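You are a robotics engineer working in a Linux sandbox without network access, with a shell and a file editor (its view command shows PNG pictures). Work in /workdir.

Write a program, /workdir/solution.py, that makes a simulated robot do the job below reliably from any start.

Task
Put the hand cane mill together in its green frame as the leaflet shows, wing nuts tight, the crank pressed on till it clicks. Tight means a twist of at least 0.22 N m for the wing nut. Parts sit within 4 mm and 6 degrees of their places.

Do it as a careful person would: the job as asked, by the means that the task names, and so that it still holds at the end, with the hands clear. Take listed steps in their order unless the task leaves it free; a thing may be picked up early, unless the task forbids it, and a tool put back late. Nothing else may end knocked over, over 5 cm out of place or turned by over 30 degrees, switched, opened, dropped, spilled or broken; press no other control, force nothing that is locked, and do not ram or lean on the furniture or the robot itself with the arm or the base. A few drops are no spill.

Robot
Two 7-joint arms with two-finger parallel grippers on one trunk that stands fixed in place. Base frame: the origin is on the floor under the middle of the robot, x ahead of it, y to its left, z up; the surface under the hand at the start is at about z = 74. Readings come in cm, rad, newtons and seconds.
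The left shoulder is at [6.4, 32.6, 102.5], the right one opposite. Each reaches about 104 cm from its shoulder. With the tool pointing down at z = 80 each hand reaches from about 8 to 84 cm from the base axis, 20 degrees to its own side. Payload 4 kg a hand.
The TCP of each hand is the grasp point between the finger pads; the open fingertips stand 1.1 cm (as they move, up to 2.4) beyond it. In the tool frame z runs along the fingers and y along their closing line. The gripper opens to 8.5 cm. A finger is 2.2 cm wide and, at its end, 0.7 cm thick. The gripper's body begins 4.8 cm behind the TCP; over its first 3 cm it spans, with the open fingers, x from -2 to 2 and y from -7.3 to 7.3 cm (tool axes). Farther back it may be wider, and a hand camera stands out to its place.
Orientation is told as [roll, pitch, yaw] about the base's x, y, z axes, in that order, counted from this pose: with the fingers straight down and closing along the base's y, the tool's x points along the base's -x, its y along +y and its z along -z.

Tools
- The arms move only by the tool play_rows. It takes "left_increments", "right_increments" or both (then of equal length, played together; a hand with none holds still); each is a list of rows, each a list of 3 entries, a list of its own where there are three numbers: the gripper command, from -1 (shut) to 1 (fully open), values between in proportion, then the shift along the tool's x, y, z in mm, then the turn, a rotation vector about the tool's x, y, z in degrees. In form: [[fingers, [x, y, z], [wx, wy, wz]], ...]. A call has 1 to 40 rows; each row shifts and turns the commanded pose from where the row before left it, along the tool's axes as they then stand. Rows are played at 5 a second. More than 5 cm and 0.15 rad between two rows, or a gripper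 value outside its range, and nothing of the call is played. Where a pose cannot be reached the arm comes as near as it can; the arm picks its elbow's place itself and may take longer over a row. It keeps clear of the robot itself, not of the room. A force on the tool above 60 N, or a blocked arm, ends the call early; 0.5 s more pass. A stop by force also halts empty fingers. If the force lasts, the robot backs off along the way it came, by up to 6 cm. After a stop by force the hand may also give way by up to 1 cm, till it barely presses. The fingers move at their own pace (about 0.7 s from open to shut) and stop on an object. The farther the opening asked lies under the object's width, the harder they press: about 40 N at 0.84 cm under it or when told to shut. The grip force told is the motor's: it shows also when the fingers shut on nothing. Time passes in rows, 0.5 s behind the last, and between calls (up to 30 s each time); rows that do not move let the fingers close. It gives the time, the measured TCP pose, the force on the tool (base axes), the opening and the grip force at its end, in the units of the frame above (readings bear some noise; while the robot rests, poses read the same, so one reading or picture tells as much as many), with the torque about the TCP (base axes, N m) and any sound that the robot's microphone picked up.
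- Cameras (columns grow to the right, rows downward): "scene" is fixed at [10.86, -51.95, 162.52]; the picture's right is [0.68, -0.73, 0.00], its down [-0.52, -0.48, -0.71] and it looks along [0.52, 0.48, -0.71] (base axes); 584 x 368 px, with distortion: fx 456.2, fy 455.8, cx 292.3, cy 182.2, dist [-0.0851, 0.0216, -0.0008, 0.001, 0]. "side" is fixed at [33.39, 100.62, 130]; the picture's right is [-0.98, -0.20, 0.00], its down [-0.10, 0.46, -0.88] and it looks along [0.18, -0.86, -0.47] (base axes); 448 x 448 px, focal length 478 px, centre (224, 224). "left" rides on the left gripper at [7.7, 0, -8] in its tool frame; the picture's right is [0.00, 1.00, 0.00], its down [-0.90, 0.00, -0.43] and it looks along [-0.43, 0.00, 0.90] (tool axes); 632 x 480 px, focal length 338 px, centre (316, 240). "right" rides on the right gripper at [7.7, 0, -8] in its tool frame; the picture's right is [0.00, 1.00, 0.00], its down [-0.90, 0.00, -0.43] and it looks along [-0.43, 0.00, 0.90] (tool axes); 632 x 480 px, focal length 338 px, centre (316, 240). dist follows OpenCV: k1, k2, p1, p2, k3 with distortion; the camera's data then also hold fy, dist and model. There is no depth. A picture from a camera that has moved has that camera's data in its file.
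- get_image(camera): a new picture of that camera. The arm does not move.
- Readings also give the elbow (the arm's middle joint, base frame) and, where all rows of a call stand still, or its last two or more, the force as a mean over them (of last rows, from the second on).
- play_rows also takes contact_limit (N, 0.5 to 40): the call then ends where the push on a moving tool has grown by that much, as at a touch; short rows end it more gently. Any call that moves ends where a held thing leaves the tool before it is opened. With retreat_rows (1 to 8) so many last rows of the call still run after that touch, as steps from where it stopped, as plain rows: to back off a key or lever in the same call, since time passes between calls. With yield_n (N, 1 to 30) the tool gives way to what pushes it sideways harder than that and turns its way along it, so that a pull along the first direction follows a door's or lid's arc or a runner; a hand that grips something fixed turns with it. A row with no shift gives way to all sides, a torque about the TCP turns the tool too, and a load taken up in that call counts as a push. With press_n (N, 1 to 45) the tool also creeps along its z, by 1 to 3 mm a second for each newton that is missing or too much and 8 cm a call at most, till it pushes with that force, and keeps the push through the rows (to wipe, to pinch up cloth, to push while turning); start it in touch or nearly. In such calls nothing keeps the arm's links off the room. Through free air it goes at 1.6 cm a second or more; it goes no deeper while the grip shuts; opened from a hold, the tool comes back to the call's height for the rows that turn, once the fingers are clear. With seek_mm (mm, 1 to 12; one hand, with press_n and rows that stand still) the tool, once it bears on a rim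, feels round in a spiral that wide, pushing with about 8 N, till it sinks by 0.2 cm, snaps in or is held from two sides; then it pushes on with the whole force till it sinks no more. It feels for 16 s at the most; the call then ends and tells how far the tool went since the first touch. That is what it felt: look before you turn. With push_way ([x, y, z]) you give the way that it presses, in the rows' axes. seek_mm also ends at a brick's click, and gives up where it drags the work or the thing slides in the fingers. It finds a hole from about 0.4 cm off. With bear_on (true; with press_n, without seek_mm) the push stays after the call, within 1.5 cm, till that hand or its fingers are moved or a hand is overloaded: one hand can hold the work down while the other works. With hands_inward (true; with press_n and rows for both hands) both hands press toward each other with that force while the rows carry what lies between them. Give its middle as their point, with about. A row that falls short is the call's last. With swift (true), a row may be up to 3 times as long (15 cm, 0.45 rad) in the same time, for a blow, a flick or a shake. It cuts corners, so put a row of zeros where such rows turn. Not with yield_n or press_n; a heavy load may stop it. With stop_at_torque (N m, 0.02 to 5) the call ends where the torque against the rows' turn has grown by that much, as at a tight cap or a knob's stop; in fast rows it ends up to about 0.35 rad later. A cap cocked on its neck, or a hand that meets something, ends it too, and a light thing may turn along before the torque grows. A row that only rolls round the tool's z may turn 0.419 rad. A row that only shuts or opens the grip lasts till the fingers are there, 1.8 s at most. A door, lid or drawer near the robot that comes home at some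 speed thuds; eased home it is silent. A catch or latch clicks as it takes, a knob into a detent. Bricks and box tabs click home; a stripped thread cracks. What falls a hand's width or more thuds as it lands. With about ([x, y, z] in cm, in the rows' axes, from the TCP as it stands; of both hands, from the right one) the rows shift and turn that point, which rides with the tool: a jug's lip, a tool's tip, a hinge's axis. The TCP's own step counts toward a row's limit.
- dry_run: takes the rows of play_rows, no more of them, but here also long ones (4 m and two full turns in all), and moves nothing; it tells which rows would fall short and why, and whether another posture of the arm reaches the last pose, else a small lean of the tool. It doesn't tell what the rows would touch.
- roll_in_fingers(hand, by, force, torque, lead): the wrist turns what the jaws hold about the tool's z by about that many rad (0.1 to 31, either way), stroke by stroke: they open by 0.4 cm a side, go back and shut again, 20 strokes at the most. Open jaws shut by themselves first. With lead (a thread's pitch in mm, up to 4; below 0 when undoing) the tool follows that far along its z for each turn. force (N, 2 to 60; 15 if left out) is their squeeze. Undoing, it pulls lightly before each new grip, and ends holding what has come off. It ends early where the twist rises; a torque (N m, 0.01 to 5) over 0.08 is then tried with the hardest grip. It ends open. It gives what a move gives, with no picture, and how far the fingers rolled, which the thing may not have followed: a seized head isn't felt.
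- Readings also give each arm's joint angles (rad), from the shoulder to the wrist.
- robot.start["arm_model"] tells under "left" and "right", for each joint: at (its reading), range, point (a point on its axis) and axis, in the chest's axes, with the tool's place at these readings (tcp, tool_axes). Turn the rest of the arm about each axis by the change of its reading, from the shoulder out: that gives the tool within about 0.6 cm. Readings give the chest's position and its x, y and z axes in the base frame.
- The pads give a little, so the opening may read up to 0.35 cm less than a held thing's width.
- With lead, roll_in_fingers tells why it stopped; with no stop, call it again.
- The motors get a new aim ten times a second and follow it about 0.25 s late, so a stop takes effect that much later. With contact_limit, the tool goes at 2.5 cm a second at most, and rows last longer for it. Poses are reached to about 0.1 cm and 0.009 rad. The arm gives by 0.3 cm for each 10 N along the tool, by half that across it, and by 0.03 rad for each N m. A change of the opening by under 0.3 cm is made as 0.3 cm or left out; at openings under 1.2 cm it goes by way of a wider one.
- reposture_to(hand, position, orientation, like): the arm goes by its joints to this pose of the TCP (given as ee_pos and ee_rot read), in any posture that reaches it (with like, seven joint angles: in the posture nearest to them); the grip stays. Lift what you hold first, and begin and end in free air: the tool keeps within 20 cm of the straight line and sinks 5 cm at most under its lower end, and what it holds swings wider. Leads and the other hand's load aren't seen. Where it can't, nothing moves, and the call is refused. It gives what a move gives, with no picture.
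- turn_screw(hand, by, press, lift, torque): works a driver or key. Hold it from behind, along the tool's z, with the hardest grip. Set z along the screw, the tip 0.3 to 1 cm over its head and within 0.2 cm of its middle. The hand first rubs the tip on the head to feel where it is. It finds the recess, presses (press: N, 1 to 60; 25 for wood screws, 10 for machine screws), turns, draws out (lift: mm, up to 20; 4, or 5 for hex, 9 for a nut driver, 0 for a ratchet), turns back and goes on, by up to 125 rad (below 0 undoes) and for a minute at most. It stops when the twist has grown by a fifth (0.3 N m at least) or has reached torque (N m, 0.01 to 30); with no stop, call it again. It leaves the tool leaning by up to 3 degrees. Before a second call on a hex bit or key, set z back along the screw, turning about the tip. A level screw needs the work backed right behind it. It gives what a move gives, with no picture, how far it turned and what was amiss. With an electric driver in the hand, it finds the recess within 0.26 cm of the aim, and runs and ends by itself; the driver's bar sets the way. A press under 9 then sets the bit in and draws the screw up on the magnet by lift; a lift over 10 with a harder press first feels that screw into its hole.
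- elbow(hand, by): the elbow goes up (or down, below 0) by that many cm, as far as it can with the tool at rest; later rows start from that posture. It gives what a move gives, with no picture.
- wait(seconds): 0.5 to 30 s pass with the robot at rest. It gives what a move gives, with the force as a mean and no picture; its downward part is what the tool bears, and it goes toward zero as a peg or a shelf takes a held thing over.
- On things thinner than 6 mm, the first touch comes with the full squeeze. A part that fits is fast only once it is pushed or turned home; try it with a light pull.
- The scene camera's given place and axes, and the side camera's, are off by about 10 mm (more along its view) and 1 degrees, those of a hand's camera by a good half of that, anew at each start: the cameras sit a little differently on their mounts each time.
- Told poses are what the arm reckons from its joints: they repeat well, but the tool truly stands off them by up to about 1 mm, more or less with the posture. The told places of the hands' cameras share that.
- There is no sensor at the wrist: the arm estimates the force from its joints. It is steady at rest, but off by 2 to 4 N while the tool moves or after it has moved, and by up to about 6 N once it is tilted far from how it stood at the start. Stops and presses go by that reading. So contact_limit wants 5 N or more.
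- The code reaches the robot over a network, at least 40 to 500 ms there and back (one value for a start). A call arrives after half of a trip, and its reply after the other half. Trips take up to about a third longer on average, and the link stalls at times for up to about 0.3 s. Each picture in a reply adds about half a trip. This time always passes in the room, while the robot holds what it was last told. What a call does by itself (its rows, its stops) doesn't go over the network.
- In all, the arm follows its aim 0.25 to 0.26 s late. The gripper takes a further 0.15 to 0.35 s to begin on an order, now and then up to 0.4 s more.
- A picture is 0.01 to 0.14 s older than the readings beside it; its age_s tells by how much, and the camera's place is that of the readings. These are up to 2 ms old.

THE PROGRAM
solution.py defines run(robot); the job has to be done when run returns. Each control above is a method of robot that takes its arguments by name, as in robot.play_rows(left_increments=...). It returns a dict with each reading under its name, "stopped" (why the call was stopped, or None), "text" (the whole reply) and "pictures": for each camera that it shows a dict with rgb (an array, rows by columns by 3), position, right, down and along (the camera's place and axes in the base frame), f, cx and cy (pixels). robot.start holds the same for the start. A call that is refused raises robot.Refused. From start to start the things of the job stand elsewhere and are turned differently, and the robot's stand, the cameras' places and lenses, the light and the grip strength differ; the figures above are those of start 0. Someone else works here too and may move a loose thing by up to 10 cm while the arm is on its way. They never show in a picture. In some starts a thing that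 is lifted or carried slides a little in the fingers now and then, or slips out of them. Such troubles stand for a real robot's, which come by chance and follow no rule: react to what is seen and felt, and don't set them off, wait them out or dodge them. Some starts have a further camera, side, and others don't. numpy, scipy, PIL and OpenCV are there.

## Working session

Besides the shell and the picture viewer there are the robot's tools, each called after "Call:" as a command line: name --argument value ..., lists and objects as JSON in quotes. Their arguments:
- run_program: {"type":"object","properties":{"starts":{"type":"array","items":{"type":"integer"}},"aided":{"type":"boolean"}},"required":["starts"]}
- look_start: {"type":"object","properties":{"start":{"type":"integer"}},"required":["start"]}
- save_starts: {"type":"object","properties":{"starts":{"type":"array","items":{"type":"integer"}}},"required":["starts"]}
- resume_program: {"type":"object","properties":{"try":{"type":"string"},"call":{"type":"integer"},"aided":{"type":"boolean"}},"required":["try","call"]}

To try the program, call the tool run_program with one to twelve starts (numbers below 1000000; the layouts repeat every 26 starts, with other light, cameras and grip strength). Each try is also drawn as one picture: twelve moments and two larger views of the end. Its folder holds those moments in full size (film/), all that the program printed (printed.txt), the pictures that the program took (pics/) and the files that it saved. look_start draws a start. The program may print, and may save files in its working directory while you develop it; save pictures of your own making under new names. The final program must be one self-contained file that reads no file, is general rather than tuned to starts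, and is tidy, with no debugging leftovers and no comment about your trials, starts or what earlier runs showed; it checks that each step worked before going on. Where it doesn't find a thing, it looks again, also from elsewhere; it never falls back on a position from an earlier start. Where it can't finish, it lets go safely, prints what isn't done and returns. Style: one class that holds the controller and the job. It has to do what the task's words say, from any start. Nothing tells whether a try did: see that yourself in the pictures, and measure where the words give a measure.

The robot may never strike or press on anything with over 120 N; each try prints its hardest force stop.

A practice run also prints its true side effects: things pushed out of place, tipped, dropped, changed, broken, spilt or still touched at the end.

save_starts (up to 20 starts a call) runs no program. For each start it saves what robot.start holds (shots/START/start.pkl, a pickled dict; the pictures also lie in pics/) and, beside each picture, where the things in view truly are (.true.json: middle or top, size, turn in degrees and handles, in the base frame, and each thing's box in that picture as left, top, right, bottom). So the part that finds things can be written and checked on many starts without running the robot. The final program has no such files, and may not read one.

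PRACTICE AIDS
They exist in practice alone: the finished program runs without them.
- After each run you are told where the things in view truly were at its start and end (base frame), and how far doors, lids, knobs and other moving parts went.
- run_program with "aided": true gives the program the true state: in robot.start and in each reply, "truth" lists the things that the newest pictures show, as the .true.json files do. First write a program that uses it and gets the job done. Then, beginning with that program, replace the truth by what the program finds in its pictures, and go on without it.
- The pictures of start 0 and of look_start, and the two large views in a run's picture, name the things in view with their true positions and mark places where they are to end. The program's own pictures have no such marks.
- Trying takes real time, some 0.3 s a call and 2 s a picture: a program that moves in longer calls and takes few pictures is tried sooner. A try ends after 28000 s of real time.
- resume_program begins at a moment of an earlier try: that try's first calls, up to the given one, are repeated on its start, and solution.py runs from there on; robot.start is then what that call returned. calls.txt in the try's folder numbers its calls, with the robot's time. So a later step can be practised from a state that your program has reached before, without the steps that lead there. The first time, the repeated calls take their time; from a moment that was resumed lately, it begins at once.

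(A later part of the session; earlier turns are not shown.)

```bash
cd /workdir; cat src/a_head.py src/b_model.py src/c_shapes.py src/g_kinds.py
```

```text
"""Puts the hand cane mill together, in the order of its leaflet.

Every part has a model made of convex solids. The hand cameras are calibrated on the frame, parts are
found by fitting the edges of their models to the pictures, and the same models keep the hands clear.
Lengths are in cm, poses are 4 x 4 matrices.
"""
import contextlib
import functools
import itertools
from types import SimpleNamespace as Record

import cv2
import numpy as np
from scipy.spatial import ConvexHull
from scipy.spatial.transform import Rotation

X, Y, Z = np.eye(3)


# ---------------------------------------------------------------- poses

def pose(at=(0, 0, 0), rot=None):
    out = np.eye(4)
    out[:3, 3] = at
    if rot is not None:
        out[:3, :3] = rot
    return out


def shift(x=0.0, y=0.0, z=0.0):
    return pose((x, y, z))


def turn(axis, degrees):
    return pose(rot=Rotation.from_rotvec(np.radians(degrees) * np.asarray(axis, float)).as_matrix())


def twist(v):
    """The pose for a shift and a rotation vector."""
    return pose(v[:3], Rotation.from_rotvec(v[3:6]).as_matrix())


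def untwist(T):
    return np.r_[T[:3, 3], Rotation.from_matrix(T[:3, :3]).as_rotvec()]


def inv(T):
    return pose(-T[:3, :3].T @ T[:3, 3], T[:3, :3].T)


def place(T, points):
    return np.asarray(points) @ T[:3, :3].T + T[:3, 3]


def moved(T, by):
    """T shifted along the base's axes."""
    return pose(by) @ T


def apart(A, B):
    """Distance and angle (degrees) between two poses."""
    v = untwist(inv(A) @ B)
    return np.linalg.norm(v[:3]), np.degrees(np.linalg.norm(v[3:]))


def unlike(A, B):
    """One measure for how far two poses differ; 20 degrees count as a centimetre."""
    return np.dot(apart(A, B), (1, 0.05))


def between(A, B, share):
    v = untwist(inv(A) @ B)
    return A @ twist(v * share)


def azimuth(v):
    return np.degrees(np.arctan2(v[1], v[0]))


def level_change(A, B, point):
    """The shift of a point and the turn about the vertical that lead from the pose A to B."""
    R = B[:3, :3] @ A[:3, :3].T
    return pose(place(B, point)) @ turn(Z, azimuth((R[0, 0] + R[1, 1], R[1, 0] - R[0, 1]))) @ pose(-place(A, point))


def unit(v):
    return v / np.maximum(np.linalg.norm(v, axis=-1, keepdims=True), 1e-9)



# ---------------------------------------------------------------- solids and their edges

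def box(xs, ys, zs):
    return np.array(list(itertools.product(xs, ys, zs)), float)


def prism(axis, ends, outline):
    """A convex outline, given in the other two axes, drawn out along an axis (0, 1 or 2)."""
    return np.vstack([np.insert(np.array(outline, float), axis, end, axis=1) for end in ends])


def circle(axis, level, at, radius, sides=24):
    angles = (np.arange(sides) + 0.5) * 2 * np.pi / sides
    return prism(axis, [level], np.array(at) + radius * np.c_[np.cos(angles), np.sin(angles)])


def rod(axis, at, *stations, sides=24):
    """A round solid from its (level, radius) stations."""
    return np.vstack([circle(axis, level, at, radius, sides) for level, radius in stations])


def both(axis, *solids):
    """The solids and their mirror images."""
    return [solid * np.where(np.arange(3) == axis, sign, 1) for solid in solids for sign in (1, -1)]


def make_model(solids, outlines=(), step=0.25):
    """A union of convex solids, with points along its edges and along outlines drawn on it."""
    planes, edges = [], []
    for solid in solids:
        hull = ConvexHull(solid)
        faces = hull.equations
        planes.append(faces[np.unique(faces.round(4) + 0.0, axis=0, return_index=True)[1]])
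        for face, k in np.argwhere(hull.neighbors > np.arange(len(faces))[:, None]):
            normals = faces[[face, hull.neighbors[face, k]], :3]
            if normals[0] @ normals[1] < 0.9999:
                edges.append(np.r_[solid[np.delete(hull.simplices[face], k)], normals])
    for outline in outlines:
        edges += [np.r_[[a, b], np.zeros((2, 3))] for a, b in zip(outline, np.roll(outline, 1, axis=0))]
    corners, edges = np.vstack(solids), np.array(edges)
    model = Record(solids=solids, corners=corners, low=corners.min(0), high=corners.max(0), outlines={},
                   planes=np.vstack(planes).astype(np.float32), starts=np.cumsum([0] + [len(p) for p in planes[:-1]]))
    model.middle = (model.low + model.high) / 2
    model.radius = np.linalg.norm(corners - model.middle, axis=1).max()

    spans = edges[:, 1] - edges[:, 0]
    counts = np.ceil(np.linalg.norm(spans, axis=1) / step).astype(int)
    edge = np.repeat(np.arange(len(edges)), counts)
    steps, sides = (spans / counts[:, None])[edge], edges[edge, 2:]
    points = edges[edge, 0] + steps * np.concatenate([np.arange(n) + 0.5 for n in counts])[:, None]
    across = np.cross(unit(steps), sides[:, 0])
    filled = np.mean([distance(model, points + 0.02 * (np.cos(a) * sides[:, 0] + np.sin(a) * across)) < 1e-4
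                      for a in (np.arange(24) + 0.5) * np.pi / 12], axis=0)
    smooth = (sides[:, 0] * sides[:, 1]).sum(1) > 0.85
    keep = ~sides.any((1, 2)) | np.where(smooth, filled < 0.6, (filled < 0.41) | (np.abs(filled - 0.77) < 0.12))
    model.points, model.steps, model.sides, model.smooth = points[keep], steps[keep], sides[keep], smooth[keep]
    probes = np.r_[corners, points[filled < 0.7]]
    model.probes = probes[np.unique(np.round(probes / 0.3), axis=0, return_index=True)[1]]
    return model


def distance(model, points):
    """How far the points lie outside the model, at least; below zero inside."""
    heights = model.planes[:, :3] @ points.astype(np.float32).T + model.planes[:, 3:]
    ends = np.r_[model.starts[1:], len(heights)]
    return np.min([heights[a:b].max(0) for a, b in zip(model.starts, ends)], axis=0)


def gap(a, A, b, B, enough=2.0):
    """The room between two models at the poses A and B, up to what is enough."""
    between_them = inv(B) @ A
    if np.linalg.norm(place(between_them, a.middle) - b.middle) > a.radius + b.radius + enough:
        return enough
    for one, other, T in ((a, b, between_them), (b, a, inv(between_them))):
        points = place(T, one.probes)
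        points = points[((points > other.low - enough) & (points < other.high + enough)).all(1)]
        if len(points):
            enough = min(enough, float(distance(other, points).min()))
    return enough


def hides(model, points, eye, grow=-0.02):
    """Which points the model hides from the eye."""
    hidden = np.zeros(len(points), bool)
    near = np.linalg.norm(np.cross(unit(points - eye), model.middle - eye), axis=1) < model.radius + max(grow, 0)
    if near.any():
        at_point = points[near].astype(np.float32) @ model.planes[:, :3].T + (model.planes[:, 3] - np.float32(grow))
        drop = at_point - (model.planes[:, :3] @ eye + model.planes[:, 3] - grow).astype(np.float32)
        crossing = at_point / np.where(np.abs(drop) < 1e-6, np.float32(1e-6), drop)
        enter = np.maximum.reduceat(np.where(drop > -1e-6, crossing, 0), model.starts, axis=1)
        leave = np.minimum.reduceat(np.where(drop > -1e-6, 1, crossing), model.starts, axis=1)
        hidden[near] = (np.maximum(enter, 0) < np.minimum(leave, 1)).any(1)
    return hidden


def visible(model, eye):
    """The edge points in sight of the eye, which is given in the model's axes."""
    facing = np.einsum("nij,nj->ni", model.sides, eye - model.points)
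    seen = np.flatnonzero(np.where(model.smooth, facing[:, 0] * facing[:, 1] < 0, facing.max(1) >= 0))
    return seen[~hides(model, model.points[seen], eye)]


# ---------------------------------------------------------------- the shapes of the hand and of the mill

FULL_OPEN = 8.52
STUDS = ((1.9, 5.6), (-1.9, -5.6))


def fingertip(width):
    """How far the fingertips stand beyond the TCP at an opening."""
    return np.sqrt(5.75 ** 2 - (width / 2 - 0.57) ** 2) - 3.3


@functools.lru_cache(maxsize=64)
def hand_model(width):
    """The hand at an opening, in the tool's axes: as a whole, and its fingers alone."""
    def link(half, *joints):
        return np.vstack([rod(0, at, (-half, 0.6), (half, 0.6), sides=8) for at in joints])

    y, tip = width / 2, fingertip(width)
    swing = np.arctan2(tip + 3.3, y - 0.57) - 0.99
    knuckle, heel = (3.06 + 3.17 * np.cos(swing), -8.35 + 3.17 * np.sin(swing)), (y + 2.55, tip - 5.1)
    fingers = both(1, box((-1.1, 1.1), (y, y + 0.72), (tip - 3.75, tip)),
                   np.r_[box((-0.8, 0.8), (y + 0.7, y + 1.3), (tip - 0.6,)), link(1.3, (y + 0.8, tip - 4.45), heel)],
                   link(1.95, (y + 0.8, tip - 4.45), (1.32, -7.75)), link(1.2, heel, knuckle, (3.06, -8.35)))
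    body = [np.r_[box((-2, 2), (-2, 2), (-4.8,)), box((-2, 2), (-3.8, 3.8), (-7.8,))],
            np.r_[box((-2, 2), (-3.8, 3.8), (-7.8,)), rod(2, (0, 0), (-10, 3.9), (-14, 3.9), sides=12)],
            box((6.3, 9.7), (-1.4, 1.4), (-11.5, -7.8)), prism(1, (-1, 1), [(3, -11.5), (3, -13), (8, -12), (7, -10)]),
            box((3, 8), (-4.6, 4.6), (-16.5, -13.8)), box((-5.6, -3), (-1.7, 1.7), (-11.8, -7.9)),
            rod(2, (0, 0), (-14, 4.6), (-22, 4.6), (-27, 6.5), (-36, 6.5), sides=8)]
    return Record(whole=make_model(fingers + body, step=0.5), fingers=make_model(fingers, step=0.5))


def pads_model():
    """The finger pads of the open hand, as its camera sees them."""
    y, tip = FULL_OPEN / 2, fingertip(FULL_OPEN)
    outline = [(side * x, tip - z) for side in (1, -1) for x, z in ((1.08, 3.68), (1.08, 0.5), (0.93, 0.17), (0.6, 0))]
    pad = [(x, face, z) for x, z in outline for face in (y + 0.07 + 0.065 * x, y + 0.65)]
    return make_model(both(1, np.array(pad)), step=0.15)


def frame_model():
    cheek = (5.0, 6.2)
    post = np.r_[box((1.1, 2.7), cheek, (6.7, 16.1)), box((1.3, 2.7), (5.2, 6.0), (16.4,))]
    return make_model(
        [box((-9.2, 6.8), (-7.97, 7.97), (0, 0.9)), box((-8.2, -7.8), (-4.3, 4.3), (0.9, 1.43)),
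         box((5.4, 5.8), (-4.3, 4.3), (0.9, 1.43)), box((-3.29, 3.29), (6.2, 11.39), (4.4, 5.02))]
        + both(1, box((-8.2, 5.8), (4.3, 4.7), (0.9, 1.43)), box((-1.2, 1.2), (7.97, 10.2), (0, 0.45)),
               prism(1, cheek, [(-5, 0.9), (5, 0.9), (2.7, 6.7), (-2.7, 6.7)]),
               prism(1, cheek, [(-2.7, 7.1), (-2.7, 9.9), (-6.8, 9.9), (-6.8, 9.3)]),
               rod(2, (-4.2, 5.6), (9.9, 0.35), (11.28, 0.35), (11.5, 0.19), sides=16),
               box((-0.62, 0.62), (4.55, 6.65), (6.7, 7.8)),
               *both(0, post, box((0.62, 1.5), (4.55, 6.65), (6.7, 8.41))))
        + both(0, rod(2, (1.9, 10.2), (5.02, 0.35), (6.69, 0.35), (6.91, 0.19), sides=16))
        + [rod(2, stud, (16.4, 0.29), (18.55, 0.29), sides=16) for stud in STUDS])


def pan_model():
    def corner(a, b):
        return [(a, 0), (a, b - 0.6), (a - 0.18, b - 0.18), (a - 0.6, b), (0, b)]

    outer, inner = corner(6.48, 4.18), corner(6.34, 4.04)
    walls = [prism(2, (0, 3.12), outer[i:i + 2] + inner[i:i + 2]) for i in range(4)]
    return make_model(both(0, *both(1, *walls, prism(2, (0, 0.14), inner + [(0, 0)]))))


def strainer_model():
    return make_model([box((-5.88, 5.88), (-3.59, 3.59), (0, 0.12))]
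                      + both(0, box((5.88, 6.03), (-3.59, 3.59), (0, 1.1)), box((5.88, 6.03), (-1.4, 1.4), (1.1, 2.7)))
                      + both(1, box((-6.03, 6.03), (3.59, 3.77), (0, 1.1)), box((-6.03, 6.03), (3.77, 4.43), (0.95, 1.1))))


def roller_model(long):
    collar = [rod(1, (0, 0), (-7.9, 0.87), (-7.3, 0.87))] if long else []
    return make_model([rod(1, (0, 0), (-4.41, 2.03), (-4.15, 2.17), (4.15, 2.17), (4.41, 2.03)),
                       rod(1, (0, 0), (7.21, 2.52), (8.21, 2.52)),
                       rod(1, (0, 0), (-9.5 if long else -6.79, 0.59), (8.42, 0.59), sides=16)] + collar)


def block_model(height, grooves):
    arc = np.linspace(0, np.pi, 7)
    xs, zs = 0.62 * np.cos(arc), 0.62 * np.sin(arc)
    tops = height - zs * (grooves - 1)
    slices = [prism(1, (-1.05, 1.05), [(xs[k], z[k]) for k in (i, i + 1) for z in (zs, tops)]) for i in range(6)]
    return make_model(slices + both(0, box((0.62, 1.06), (-1.05, 1.05), (0, height)),
                                    *both(1, box((1.06, 1.5), (0.655, 1.05), (0, height)))), step=0.15)


def guard_model():
    return make_model([box((-3.09, 3.09), (-0.27, 0.03), (0, 11.04)), box((-2.81, 2.81), (-2.1, -0.27), (10.76, 11.04)),
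                       box((-3.09, 3.09), (0.03, 2.17), (0, 0.43)), box((-0.21, 0.21), (0.03, 1.97), (7.2, 11.0))]
                      + both(0, box((2.81, 3.09), (-2.1, -0.27), (0, 11.04))),
                      both(0, circle(2, 0.43, (1.9, 1.19), 0.43, 16)))


def bridge_model():
    return make_model([box((-2.69, 2.69), (-6.6, 6.6), (0, 0.79)), box((-0.52, 0.52), (-2.12, 2.12), (0.79, 2.47))],
                      [circle(2, 0.79, stud, 0.39, 16) for stud in STUDS])


def chute_model():
    return make_model([box((0.3, 2.85), (-6.59, 6.59), (0, 0.16)), box((-2.81, 0.3), (-2.96, 2.96), (0, 0.16))]
                      + both(1, box((-2.81, 2.85), (2.75, 2.96), (0.16, 2.0))),
                      both(1, circle(2, 0.16, (1.58, 5.6), 0.45, 16)))


def nut_model():
    wing = prism(1, (-0.15, 0.15), [(0.7, 0.24), (1.3, 0.6), (1.7, 1.5), (1.5, 2.1), (0.9, 2.0), (0.5, 1.1)])
    return make_model([rod(2, (0, 0), (0, 0.85), (1.1, 0.64))] + both(0, wing),
                      [circle(2, 0, (0, 0), 0.42, 16), circle(2, 1.1, (0, 0), 0.34, 16)], step=0.12)


def crank_model():
    return make_model([rod(1, (0, 0), (-2.4, 1.2), (0, 1.2)), box((0, 8.5), (-2.34, -1.75), (-0.66, 0.66)),
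                       rod(1, (8.5, 0), (-8.6, 0.89), (-8.2, 1.17), (-2.0, 1.17), (-1.6, 0.89))],
                      [circle(1, 0, (0, 0), 0.76)])


def rest_model():
    """The wooden rest of the rollers; their axes lie at x = +-4.1, z = 3.53."""
    stops = [box((x - 0.21, x + 0.21), (5.1, 6.1), (2.9, 3.7)) for x in (3.05, 5.15)]
    return make_model([box((-6.8, 6.8), (-7, 7), (0, 0.5))] + both(1, box((-6, 6), (5.1, 6.1), (0.5, 2.9)), *both(0, *stops)))


def leaflet_model():
    return make_model([prism(1, (-21.07, 21.07), [(0, 0.4), (0, 0), (15.2, 26.6), (19, 0)])], step=0.7)


# ---------------------------------------------------------------- the things, their grips and their places

UPRIGHT, HALF_TURN = np.eye(4), turn(Z, 180)
SLACK, RELEASE = 1.2, 0.7


def make_lie(model, rest, period=360, height=None, tilts=(0,)):
    """A way to lie on the table. It looks the same after turning by the period, and may be put down at the tilts."""
    def lowered(T):
        corners = place(T, model.corners)
        middle = (corners.min(0) + corners.max(0)) / 2
        return shift(-middle[0], -middle[1], height or -corners[:, 2].min()) @ T

    return Record(pose=lowered(rest), period=period, tilted=[lowered(turn(X, tilt) @ rest) for tilt in tilts])


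def make_kinds():
    """All kinds of things, the large ones first.

    A lie is (rest, period, height, tilts). Twins are the turns that leave a thing as it is. A pinch is
    (a point between the pads, their closing line, their opening, how far the tips pass the point, its cost);
    the hand may stand at any multiple of the swing about that line.
    """
    def kind(name, model, lies, twins=(), pinches=(), count=1, wobble=0.004, swing=15):
        return Record(name=name, model=model, lies=[make_lie(model, *lie) for lie in lies], twins=[UPRIGHT, *twins],
                      pinches=pinches, count=count, wobble=wobble, swing=swing, grasps=None)

    def roller(name, long):
        return kind(name, roller_model(long), [(UPRIGHT, 360, 3.53, ()), (turn(X, 2.3), 360, None, ())],
                    [turn(Y, angle) for angle in (-30, -15, 15, 30)],
                    [((0, y, 0), X, 4.36, 1.0, 0.3 * abs(y - 0.8)) for y in (-0.7, 0.8, 2.0)])

    def block(name, height, grooves):
        lies = [(UPRIGHT, 180), (turn(X, 90),), (turn(Y, 90),), (turn(X, 180), 180)]
        pinches = [((0, 0, height - 0.6), Y, 2.1, depth, cost) for depth, cost in ((0.6, 0), (0.25, 0.3))]
        pinches += [((0, 0, z), axis, width, depth, cost) for z in (height / 2, 0.8)
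                    for axis, width, depth, cost in ((Y, 2.1, 0.55, 0.6), (X, 3.0, 0.55, 0.6), (X, 3.0, 0.05, 1.0))]
        return kind(name, block_model(height, grooves), lies[:5 - grooves], [HALF_TURN], pinches, 2)

    kinds = [
        kind("frame", frame_model(), [(UPRIGHT,)]), kind("leaflet", leaflet_model(), [(UPRIGHT,)]),
        roller("long roller", True), roller("short roller", False), kind("roller rest", rest_model(), [(UPRIGHT, 180)]),
        kind("juice pan", pan_model(), [(UPRIGHT, 180), (turn(X, 90),), (turn(X, 180), 180)], [HALF_TURN],
             [((6.41, 0, 2.0), X, 0.14, 0.9, 0), ((0, 4.11, 2.0), Y, 0.14, 0.9, 0)]),
        kind("pulp strainer", strainer_model(), [(UPRIGHT, 180), (turn(X, 180), 180, None, ())], [HALF_TURN],
             [((5.955, 0, 2.0), X, 0.15, 0.55, 0)]
             + [((x, 4.01, z), Y, 0.84, 0.5, 1.5) for x in (0, 3, -3) for z in (0.8, 1.1)]),
        kind("gear guard", guard_model(), [(UPRIGHT,), (turn(X, 90),), (turn(X, -91),), (turn(Y, 90),), (turn(Y, -90),)], [],
             [((0, 1.35, 9.9), X, 0.42, 1.0, 0.3), ((0, -1.0, 10.0), X, 6.18, 1.0, 0), ((0, -1.0, 7.0), X, 6.18, 0.7, 0.5),
              ((0, -0.06, 10.4), Y, 4.07, 0.8, 1.2)]),
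        kind("top bridge", bridge_model(), [(UPRIGHT, 180), (turn(X, 180), 180, None, ())], [HALF_TURN],
             [((0, 0, 1.8), X, 1.04, 0.7, 0), ((0, 0, 0.5), X, 5.38, 0.3, 0.8), ((0, 0, 1.8), Y, 4.24, 0.7, 1.0)]),
        kind("feed chute", chute_model(), [(UPRIGHT,), (turn(X, 180),)], [],
             [((-1.3, 0, 1.2), Y, 5.92, 0.8, 0), ((-1.3, 0, 1.2), Y, 5.92, 0.35, 0.3)]
             + [pinch for y in (2.855, -2.855) for pinch in (((-1.3, y, 1.3), Y, 0.21, 0.6, 0.8), ((0, y, 1.45), X, 5.66, 0.6, 1.2))]),
        kind("crank", crank_model(), [(UPRIGHT,), (turn(X, 180),)], [],
             [((0, -0.5, 0), X, 2.4, 0.8, 0), ((0, -0.25, 0), X, 2.4, 0.6, 0.2), ((3.2, -2.05, 0), Y, 0.6, 0.7, 1.0), ((8.5, -5, 0), X, 2.34, 0.8, 1.5)]),
        block("tall block", 4.68, 2), block("short block", 3.22, 1),
        kind("wing nut", nut_model(),
             [(turn(X, 101) @ turn(Z, roll),) for roll in (11, -11)]
             + [(UPRIGHT, 180, None, (0, 35, -35)), (turn(X, 180), 180)], [HALF_TURN],
             [((0, 0, 1.7), Y, 0.3, 0.3, 0)] + [((0, 0, 1.5), place(turn(Z, roll), X), 3.4, 0.32, 0.3) for roll in (11, -11)],
             2, 0.01, 5)]
    return {kind.name: kind for kind in kinds}


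def make_steps():
    """The leaflet's steps: a part, its seats in the frame, and the way in, as shifts from the seat.

    Drops are heights above the seat from which the part may be left to slide home, or is screwed home.
    """
    def step(name, at, *entry, turns=(UPRIGHT,), drops=(0,)):
        return Record(name=name, seats=[pose(at) @ T for T in turns], entry=np.array(entry, float), drops=drops)

    sides = (5.6, -5.6)
    return [step("juice pan", (-1.2, 0, 0.9), (0, 0, 17), (0, 0, 1.0)),
            step("pulp strainer", (-1.2, 0, 3.07), (-9, 0, 10), (-7.5, 0, 2.2), (0, 0, 1.4)),
            step("short roller", (0, 0, 8.41), (0, 0, 10), (0, 0, 2.6)),
            *[step("tall block", (0, y, 8.41), (0, 0, 10.5), (0, 0, 8.3)) for y in sides],
            step("long roller", (0, 0, 13.09), (0, 0, 5.5), (0, 0, 2.6)),
            *[step("short block", (0, y, 13.09), (0, 0, 5.8), (0, 0, 3.6), drops=(0, 1.0)) for y in sides],
            step("gear guard", (0, 9.0, 5.02), (0, 4, 4), (0, 0, 2.3)),
            step("top bridge", (0, 0, 16.4), (0, 0, 3.6), (0, 0, 2.4)),
            *[step("wing nut", (*stud, 17.2), (0, 0, 2.5), (0, 0, 1.7), drops=(0.8,)) for stud in STUDS],
            step("feed chute", (-5.78, 0, 9.9), (-3, 0, 4), (0, 0, 1.9)),
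            step("crank", (0, -7.9, 13.09), (0, -5, 0), (0, -1.9, 0), turns=[turn(Y, angle) for angle in range(0, 360, 15)])]


def grasps_of(kind):
    """All ways to hold a kind of thing: the tool in the thing's axes, the opening and a cost."""
    if kind.grasps is None:
        found = {}
        for (at, axis, width, depth, cost), angle, flip in itertools.product(kind.pinches, range(0, 360, kind.swing), (0, 180)):
            aim = pose(at, np.c_[np.cross(axis, -Z), axis, -Z]) @ turn(Y, angle) @ turn(Z, flip)
            for less in np.arange(0, max(depth, 0.1), 0.2):
                tool = aim @ shift(z=depth - less - fingertip(width))
                if all(gap(hand_model(round(width + more, 2)).whole, tool @ shift(z=-back), kind.model, UPRIGHT, 0.2) > least
                       for more, back, least in ((0.1, 0, 0.02), (SLACK, 0, 0.1), (SLACK, 1.5, 0.1), (SLACK, 3, 0.1))):
                    found.update({tuple((twin @ tool).round(2).ravel() + 0.0):
                                  Record(tool=twin @ tool, width=width, give=0.5, cost=cost + less) for twin in kind.twins})
                    break
        kind.grasps = list(found.values())
    return kind.grasps


def rough_grasps(thing):
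    """Ways to pinch a thing across its middle from every side, as it lies. It may turn as the fingers shut."""
    model, grasps = thing.kind.model, []
    points = place(thing.pose, model.probes)
    middle = points.mean(0)
    lowest = max(points[:, 2].min() + 0.12, middle[2] - 0.8)
    for heading in range(0, 180, 15):
        axes = pose(middle) @ turn(Z, heading)
        x, y, _ = place(inv(axes), points).T
        span = y[np.abs(x) < 1.5]
        width = round(float(np.ptp(span)), 1)
        for lean, flip in itertools.product(range(-50, 51, 10), (0, 180)) if width + SLACK < FULL_OPEN else ():
            aim = axes @ shift(y=span.min() + width / 2) @ DOWN @ turn(Y, lean) @ turn(Z, flip)
            tool = aim @ shift(z=0.4 - fingertip(width))
            tool = inv(thing.pose) @ moved(tool, (lowest - place(tool, hand_model(width).fingers.corners)[:, 2].min()) * Z)
            if gap(hand_model(round(width + SLACK, 1)).whole, tool, model, UPRIGHT, 0.2) > 0.1:
                from_below = 12 * max(tool[2, 2] - 0.3, 0)
                grasps.append(Record(tool=tool, width=width, give=width, cost=0.03 * abs(lean) + 0.5 * width + from_below))
    return grasps


def cheapest_chain(costs, ends):
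    """The cheapest way to hand a thing on from stop 0 to one of the ends.

    costs[stop, hold] is what a hold costs at a stop. Returns its cost and its legs as (from, hold, to).
    """
    arrive, layers = np.r_[0, np.full(len(costs) - 1, np.inf)], []
    for _ in range(4):
        taking = arrive[:, None] + costs
        putting = taking.min(0) + costs + 2.5
        arrive = putting.min(1)
        layers.append((taking.argmin(0), putting.argmin(1), arrive))
    total, depth, stop = min((layer[2][end], depth, end) for depth, layer in enumerate(layers) for end in ends)
    legs = []
    for sources, holds, _ in layers[depth::-1]:
        legs.insert(0, (sources[holds[stop]], holds[stop], stop))
        stop = legs[0][0]
    return total, legs


def usual_way_up(kind, T):
    """Of the poses that look like T, the one that is most like a lie."""
    for _ in range(6):
        T = max((T @ twin for twin in kind.twins), key=lambda T: max(lie.pose[2, :3] @ T[2, :3] for lie in kind.lies))
    return T


def lies_like(thing):
    """The lies that are like the thing's present one."""
    likeness = [max(lie.pose[2, :3] @ (thing.pose @ twin)[2, :3] for twin in thing.kind.twins) for lie in thing.kind.lies]
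    return [lie for lie, alike in zip(thing.kind.lies, likeness) if alike > max(likeness) - 0.1]
```

```bash
cd /workdir; cat src/d_see.py src/e_find.py src/f_arm.py
```

```text
# ---------------------------------------------------------------- pictures

MODEL_ERROR, EDGE_RUN = 0.03, 2.5   # how far a model's edge may be off, and how much of it counts as one measurement


def make_view(rgb, focal, centre, **more):
    """A hand camera's picture with the strength and the direction of its edges."""
    level = cv2.GaussianBlur(np.log(rgb.astype(np.float32) + 40), (0, 0), 0.7)
    dx, dy = (cv2.Scharr(level, -1, *order, scale=1 / 32) for order in ((1, 0), (0, 1)))
    field = np.dstack([(dx * dx - dy * dy).mean(2), (2 * dx * dy).mean(2)])
    strength = np.linalg.norm(field, axis=2) ** 0.5
    return Record(rgb=rgb, focal=focal, centre=np.array(centre) - 0.5, size=np.array(rgb.shape[1::-1]),
                  edges=field / (strength[..., None] + 1e-6),
                  floor=max(2.0 * float(np.percentile(strength, 35)), 0.005), **more)


def pixels_of(view, points):
    """Where points in the camera's axes show."""
    return points[..., :2] / np.maximum(points[..., 2:], 0.5) * view.focal + view.centre


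def in_picture(view, points, border=3):
    pixels = pixels_of(view, points)
    return ((pixels > border) & (pixels < view.size - 1 - border)).all(-1) & (points[..., 2] > 1)


def edge_peaks(view, pixels, normals, reach, count=4):
    """Offsets and weights of the strongest edges that cross each normal within reach."""
    if not len(pixels):
        return np.zeros((2, 0, count))
    offsets = np.arange(-reach - 1, reach + 1.01, 0.5)
    grid = (pixels[:, None] + offsets[:, None] * normals[:, None]).astype(np.float32)
    along = np.c_[-normals[:, 1], normals[:, 0]].astype(np.float32)[:, None]
    field = sum(cv2.remap(view.edges, grid + k * along, None, cv2.INTER_CUBIC) for k in (-1, 0, 1)) / 3
    double = np.c_[normals[:, 0] ** 2 - normals[:, 1] ** 2, 2 * normals[:, 0] * normals[:, 1]]
    profile = np.einsum("nsk,nk->ns", field, double)
    before, here, after = profile[:, :-2], profile[:, 1:-1], profile[:, 2:]
    aligned = here > 0.75 * np.linalg.norm(field, axis=2)[:, 1:-1]
    height = np.where((here > before) & (here >= after) & (here > view.floor) & aligned, here, 0)
    exact = offsets[1:-1] + 0.25 * (after - before) / np.maximum(2 * here - before - after, 1e-6)
    nearby = cv2.dilate(height, np.ones((1, 11)))
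    weight = height / (height + 2.5 * view.floor) * (height / (nearby + 1e-6))
    best = np.argsort(-weight, axis=1)[:, :count]
    return np.take_along_axis(exact, best, 1).clip(-99, 99), np.take_along_axis(weight, best, 1)


def sight_of(view, model, T, blockers, reach):
    """The edges of a model at the pose T in the camera, paired with edges of the picture near them."""
    seen = visible(model, inv(T)[:3, 3])
    points = place(T, model.points[seen])
    keep = in_picture(view, points)
    for other, S, grow in blockers:
        back = inv(S)
        keep[keep] = ~hides(other, place(back, points[keep]), back[:3, 3], grow)
    seen, points = seen[keep], points[keep]
    start = pixels_of(view, points)
    steps = pixels_of(view, points + model.steps[seen] @ T[:3, :3].T) - start
    normals = unit(np.c_[-steps[:, 1], steps[:, 0]])
    offsets, weights = edge_peaks(view, start, normals, reach)
    return Record(view=view, seen=seen, points=model.points[seen], start=start, normals=normals, offsets=offsets,
                  weights=weights, length=np.linalg.norm(steps, axis=1))


def misses(sight, points, spread):
    """Each point's distance from its edge, and how much it counts."""
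    gaps = ((pixels_of(sight.view, points) - sight.start) * sight.normals).sum(1)[:, None] - sight.offsets
    likely = sight.weights * np.exp(-0.5 * (gaps / spread) ** 2)
    total = likely.sum(1)
    return (likely * gaps).sum(1) / (total + 1e-9), total / (total + 0.25)


def gain(match, other):
    """How much better one fit is borne out than another, judged by the edges that both have in sight."""
    common = np.minimum(match.lengths[1], other.lengths[1])
    shares = [fit.lengths[0] / np.maximum(fit.lengths[1], 1e-6) for fit in (match, other)]
    return common @ (shares[0] - shares[1]) / (common.sum() + 60)


def fit_edges(scene, sigmas, reaches=(10, 5, 3), start=None):
    """Finds the unknowns that lay the models' edges onto those of the pictures.

    scene(x) lists (view, model, its pose in the camera, blockers); sigmas tell how far from zero each
    unknown may be. Returns the unknowns, and for each entry and edge point its matched and its visible length.
    """
    sigmas = np.asarray(sigmas, float)
    x = np.zeros(len(sigmas)) if start is None else np.array(start, float)
    for reach in reaches:
        entries = scene(x)
        sights = [sight_of(*entry, reach) for entry in entries]
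        poses = np.array([entry[2] for entry in entries])
        rates = np.array([[entry[2] for entry in scene(x + 1e-5 * e)] for e in np.eye(len(x))])
        rates, origin = (rates - poses)[:, :, :3] / 1e-5, x
        for spread in np.geomspace(0.6 * reach, 0.22 * reach, 6):
            normal, pull = np.diag(sigmas ** -2), x / sigmas ** 2
            for k, sight in enumerate(sights):
                extended = np.c_[sight.points, np.ones(len(sight.points))]
                points = extended @ (poses[k, :3] + np.tensordot(x - origin, rates[:, k], 1)).T
                miss, trust = misses(sight, points, spread)
                scale = sight.view.focal / points[:, 2]
                flat = sight.normals * scale[:, None]
                slopes = np.c_[flat, -(flat * points[:, :2]).sum(1) / points[:, 2]]
                jacobian = (slopes[:, :, None] * extended[:, None]).reshape(-1, 12) @ rates[:, k].reshape(-1, 12).T
                variance = 0.25 * max(spread, 0.7) ** 2 + (MODEL_ERROR * scale) ** 2
                weighted = jacobian.T * (trust * sight.length / (EDGE_RUN * scale * variance))
                normal, pull = normal + weighted @ jacobian, pull + weighted @ miss
            x = x - 1.3 * np.linalg.solve(normal, pull)
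    lengths = []
    for sight, (_, model, T, _) in zip(sights, scene(x)):
        trust = np.minimum(1.3 * misses(sight, place(T, sight.points), 0.9)[1], 1)
        lengths.append(np.zeros((2, len(model.points))))
        lengths[-1][:, sight.seen] = trust * sight.length, sight.length
    return x, np.hstack(lengths)


# ---------------------------------------------------------------- searching the table

BINS, SAMPLES = 8, 56


def silhouette(view, model, T):
    """Which pixels a model at the pose T in the camera covers."""
    mask = np.zeros(view.size[::-1], np.uint8)
    for solid in model.solids:
        points = place(T, solid)
        if points[:, 2].max() > 1:
            cv2.fillConvexPoly(mask, cv2.convexHull(pixels_of(view, points).round().astype(np.int32)), 1)
    return mask


def grown(image, radius):
    return cv2.dilate(image, cv2.getStructuringElement(cv2.MORPH_ELLIPSE, (2 * radius + 1, 2 * radius + 1)))


def responses(view, covered, radius):
    """For each direction and pixel, how surely an edge lies near; nothing where the picture is covered."""
    strength = np.linalg.norm(view.edges, axis=2)
    maps = np.zeros((BINS, view.size[1] + 2, view.size[0] + 2), np.float32)
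    for k, angle in enumerate(np.arange(BINS) * 2 * np.pi / BINS):
        along = view.edges @ np.float32([np.cos(angle), np.sin(angle)])
        sure = (along - view.floor).clip(0) / (np.abs(along) + 2 * view.floor) * (along > 0.8 * strength) * ~covered
        near = cv2.GaussianBlur(grown(sure, radius - 1), (0, 0), 0.5 * radius)
        maps[k, 1:-1, 1:-1] = (near - 0.6 * cv2.blur(near, (8 * radius, 8 * radius)) - 0.12) * ~covered
    return maps


def sphere(count):
    """Directions spread evenly all round."""
    z, angle = 1 - (2 * np.arange(count) + 1) / count, np.arange(count) * np.pi * (3 - 5 ** 0.5)
    return np.c_[np.sqrt(1 - z * z) * np.cos(angle), np.sqrt(1 - z * z) * np.sin(angle), z]


def outlines(model, ways):
    """Edge points and their directions, as a model shows them when it is seen from each of the ways."""
    sides = sphere(500)
    nearest = (ways @ sides.T).argmax(1)
    for k in set(nearest) - set(model.outlines):
        seen = visible(model, model.middle + 35 * sides[k])
        run = np.cumsum(np.linalg.norm(np.cross(model.steps[seen], sides[k]), axis=1))
        picks = seen[np.searchsorted(run, (np.arange(SAMPLES) + 0.5) / SAMPLES * run[-1])]
        model.outlines[k] = np.float32([model.points[picks], model.steps[picks]])
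    return np.array([model.outlines[k] for k in nearest])


def match_outlines(view, maps, model, spots, poses):
    """How well the outlines match at each spot (they lie close together) and each pose, counted from the spot."""
    back = inv(view.camera).astype(np.float32)
    middle = spots.mean(0)
    ways = np.einsum("kji,kj->ki", poses[:, :3, :3], view.camera[:3, 3] - middle - poses[:, :3, 3]) - model.middle
    turned = back[:3, :3] @ poses[:, :3].astype(np.float32)
    points, steps = np.moveaxis(outlines(model, ways) @ turned[:, None, :, :3].swapaxes(2, 3), 1, 0)
    points = points + turned[:, None, :, 3]
    here = points + place(back, middle)
    du, dv = np.moveaxis(pixels_of(view, here + steps) - pixels_of(view, here), -1, 0)
    bins = np.round(np.arctan2(-du, dv) * BINS / np.pi).astype(np.int32) % BINS
    x, y, z = (points[..., k] + place(back, spots.astype(np.float32))[:, k, None, None] for k in range(3))
    scale = np.float32(view.focal) / z.clip(0.5)
    u, v = ((w * scale + np.float32(centre + 1.5)).clip(0, size + 1).astype(np.int32)
            for w, centre, size in zip((x, y), view.centre, view.size))
    return maps.ravel().take((bins * maps.shape[1] + v) * maps.shape[2] + u).mean(2)


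def search(views, covers, model, lies, low, high, level, count):
    """The likeliest poses of a model in any of the lies, between two corners of the table."""
    step = float(np.clip(model.radius / 7, 0.4, 1.2))
    middle = np.r_[(np.array(low) + high) / 2, level]
    maps, busy = [], []
    for view, covered in zip(views, covers):
        scale = view.focal / max(min(np.linalg.norm(view.camera[:3, 3] - middle), 38), 15)
        maps.append(responses(view, covered, max(round(0.55 * step * scale), 2)))
        busy.append(grown(np.uint8(maps[-1].max(0)[1:-1, 1:-1] > 0.2), round(0.5 * model.radius * scale)) > 0)
    found = []
    for lie in lies:
        yaws = np.linspace(0, lie.period, int(np.radians(lie.period) * model.radius / step) + 1, endpoint=False)
        poses = np.array([turn(Z, yaw) @ lie.pose for yaw in yaws])
        for x, y in itertools.product(*(np.arange(a, b, 8 * step) for a, b in zip(low, high))):
            spots = box(x + step * np.arange(8), y + step * np.arange(8), (level,))
            votes, seeing = np.zeros(len(spots)), []
            for k, view in enumerate(views):
                points = place(inv(view.camera), spots + place(lie.pose, model.middle)[2] * Z)
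                u, v = pixels_of(view, points).astype(int).clip(0, view.size - 1).T
                seen = in_picture(view, points) & ~covers[k][v, u]
                votes += seen * np.where(busy[k][v, u], 1, -2)
                seeing += [k] * int(seen.any())
            spots = spots[votes > 0]
            if len(spots):
                scores = sum(match_outlines(views[k], maps[k], model, spots, poses) for k in seeing)
                for _ in range(2):
                    i, j = np.unravel_index(scores.argmax(), scores.shape)
                    found.append((scores[i, j] / len(seeing) ** 0.6, moved(poses[j], spots[i])))
                    scores[:, np.abs((yaws - yaws[j] + lie.period / 2) % lie.period - lie.period / 2) < 25] = -9
    best = []
    for _, T in sorted(found, key=lambda entry: -entry[0]):
        if len(best) < count and all(d > 2.5 * step or a > 20 for d, a in (apart(T, other) for other in best)):
            best.append(T)
    return best


# ---------------------------------------------------------------- the arms

DOWN = turn(Y, 180)
MOUNT = pose((7.707, 0, -7.94)) @ turn(Y, -25.52) @ turn(Z, 90)
SWIVELS = np.radians(np.arange(-30, 76, 15))


def make_arm(name, joints, chest):
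    """An arm's measures, taken from its model with all joints turned back to zero."""
    T, points, axes = chest, [], []
    for at, point, axis in zip(joints["at"], joints["point"], unit(np.array(joints["axis"]))):
        points.append(place(T, point))
        axes.append(T[:3, :3] @ axis)
        T = T @ pose(point) @ turn(axis, -np.degrees(at)) @ inv(pose(point))
    tool = T @ pose(joints["tcp"], Rotation.from_matrix(np.transpose(joints["tool_axes"])).as_matrix())
    upper, fore, hand = np.diff([points[1][2], points[3][2], points[5][2], tool[2, 3]])
    return Record(name=name, side=np.sign(axes[0][2]), shoulder=np.r_[points[0][:2], points[1][2]], upper=upper,
                  fore=fore, hand=hand, upright=tool[:3, :3], limits=np.array(joints["range"]).T,
                  mount=MOUNT, opening=FULL_OPEN, held=None, grip=None, parked=False, way_out=[])


def bend(axes, way):
    """Turns axes about their z and then their y till z points along the way: both angles and the new axes."""
    x, y, z = np.moveaxis(np.einsum("...ji,...j->...i", axes, way), -1, 0)
    spin, lean = np.arctan2(y, x), np.arccos(z.clip(-1, 1))
    across = np.einsum("...ij,...j->...i", axes, np.stack([-np.sin(spin), np.cos(spin), 0 * x], -1))
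    return spin, lean, np.stack([np.cross(across, way), across, way], -1)


def postures(arm, poses):
    """For each pose the joint angles at several places of the elbow and wrist, and how awkward each is."""
    poses = np.asarray(poses)[:, None]
    reach = poses[..., :3, 3] - arm.hand * poses[..., :3, 2] - arm.shoulder
    span, way = np.linalg.norm(reach, axis=-1, keepdims=True), unit(reach)
    along = ((arm.upper ** 2 - arm.fore ** 2 + span ** 2) / (2 * span)).clip(-arm.upper, arm.upper)
    up = unit(Z - way * way[..., 2:])
    outward = np.cos(SWIVELS)[:, None] * up + arm.side * np.sin(SWIVELS)[:, None] * np.cross(way, up)
    elbow = along * way + np.sqrt(arm.upper ** 2 - along ** 2) * outward
    q1, q2, axes = bend(np.eye(3), unit(elbow))
    q3, q4, axes = bend(axes, unit(reach - elbow))
    backward = np.abs(q1) + np.abs(q3) > np.pi
    q1, q2, q3 = q1 + np.pi * backward, np.where(backward, -q2, q2), q3 + np.pi * backward
    q5, q6, axes = bend(axes, poses[..., :3, 2] + 0 * elbow)
    rolled = np.swapaxes(axes, -1, -2) @ poses[..., :3, :3] @ arm.upright.T
    q7 = np.arctan2(rolled[..., 1, 0], rolled[..., 0, 0])
    angles = np.concatenate([np.stack([q1, q2, -q3, q4, -q5, q6, -q7], -1),
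                             np.stack([q1, q2, -q3, q4, np.pi - q5, -q6, np.pi - q7], -1)], 1)
    angles = (angles * np.resize((arm.side, 1), 7) + np.pi) % (2 * np.pi) - np.pi
    margin = np.minimum(angles - arm.limits[0], arm.limits[1] - angles).min(-1)
    stretch = span[..., 0] - arm.upper - arm.fore
    cramped = (16 - reach[..., 0]).clip(0) + 1.5 * (arm.side * reach[..., 1] - 52).clip(0)
    cost = (4 * (0.3 - margin).clip(0) + 3 * (0.45 - np.abs(angles[..., 5])).clip(0) + 0.05 * (stretch + 6).clip(0) ** 2
            + 0.5 * np.abs(np.tile(SWIVELS, 2) - 0.45) + 0.3 * np.abs(angles[..., 4]) + 0.1 * cramped
            + 1.5 * (angles[..., 5] < 0) + 0.5 * (np.abs(angles[..., 6]) - 2).clip(0))
    return angles, np.where((margin < 0.05) | (stretch > -0.3), np.inf, cost)


def posture_for(arm, T):
    """The most comfortable joint angles at a pose."""
    angles, cost = postures(arm, [T])
    return angles[0, cost.argmin()]


def reaches(arm, poses):
    return np.isfinite(postures(arm, poses)[1].min(1))


def leaning(lean, toward, roll):
    """A tool that leans from the vertical toward an azimuth; at roll 0 its camera is on that side."""
    return turn(Z, toward) @ turn(Y, 180 - lean) @ turn(Z, 180 + roll)


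def looking(tool, target, distance):
    """The tool, shifted so that its camera looks at the target from a distance."""
    camera = tool @ MOUNT
    return moved(tool, target - camera[:3, 3] - distance * camera[:3, 2])


def drawn_in(arm, T):
    """T, leant away from the shoulder and then brought toward it, as far as it takes to be within easy reach."""
    outward = unit((T[:3, 3] - arm.shoulder) * (1, 1, 0))
    for lean, back in [(lean, 0) for lean in range(0, 30, 3)] + [(30, back) for back in range(40)]:
        near = pose(T[:3, 3] - back * outward, (turn(np.cross(outward, Z), lean * (T[2, 2] < -0.6)) @ T)[:3, :3])
        if np.linalg.norm(place(near, -arm.hand * Z) - arm.shoulder) < arm.upper + arm.fore - 1.5:
            break
    return near


def backed(arm, T, back):
    """The tool drawn back along its fingers, as straight as the arm's reach allows."""
    return drawn_in(arm, T @ shift(z=-back))


def sweep(A, B, winding=0, pace=None):
    """Poses from A to B, with so many further whole turns about the tool's z.

    They lie a pace apart; with no pace they are set for a brisk move that starts and ends softly.
    """
    axis = np.cross(A[:3, 2], B[:3, 2])
    swing = np.degrees(np.arctan2(np.linalg.norm(axis), A[:3, 2] @ B[:3, 2]))
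    left = inv(turn(unit(axis), swing) @ A) @ B
    roll = np.degrees(np.arctan2(left[1, 0], left[0, 0])) + 360 * winding
    length = apart(A, B)[0]
    count = int(max(length / pace if pace else max(length / 3, length ** 0.5), np.hypot(swing, roll) / 5.4)) + 1
    shares = np.arange(1, count + 1) / count
    return [pose(A[:3, 3] + share * (B - A)[:3, 3], (turn(unit(axis), share * swing) @ A @ turn(Z, share * roll))[:3, :3])
            for share in (shares if pace else shares ** 2 * (3 - 2 * shares))]


def through(poses, pace=None):
    return [T for A, B in zip(poses, poses[1:]) for T in sweep(A, B, 0, pace)]


def rows_for(start, poses, opening):
    steps = [untwist(inv(A) @ B) for A, B in zip([start] + poses, poses)]
    return [[2 * opening / FULL_OPEN - 1, (10 * step[:3]).tolist(), np.degrees(step[3:]).tolist()] for step in steps]


def unwinds(arm, poses):
    """Whether the last joint would have to pass its end on the way through the poses."""
    return bool((np.abs(np.diff(postures(arm, poses)[0][:, len(SWIVELS) // 2, 6])) > np.pi).any())
```

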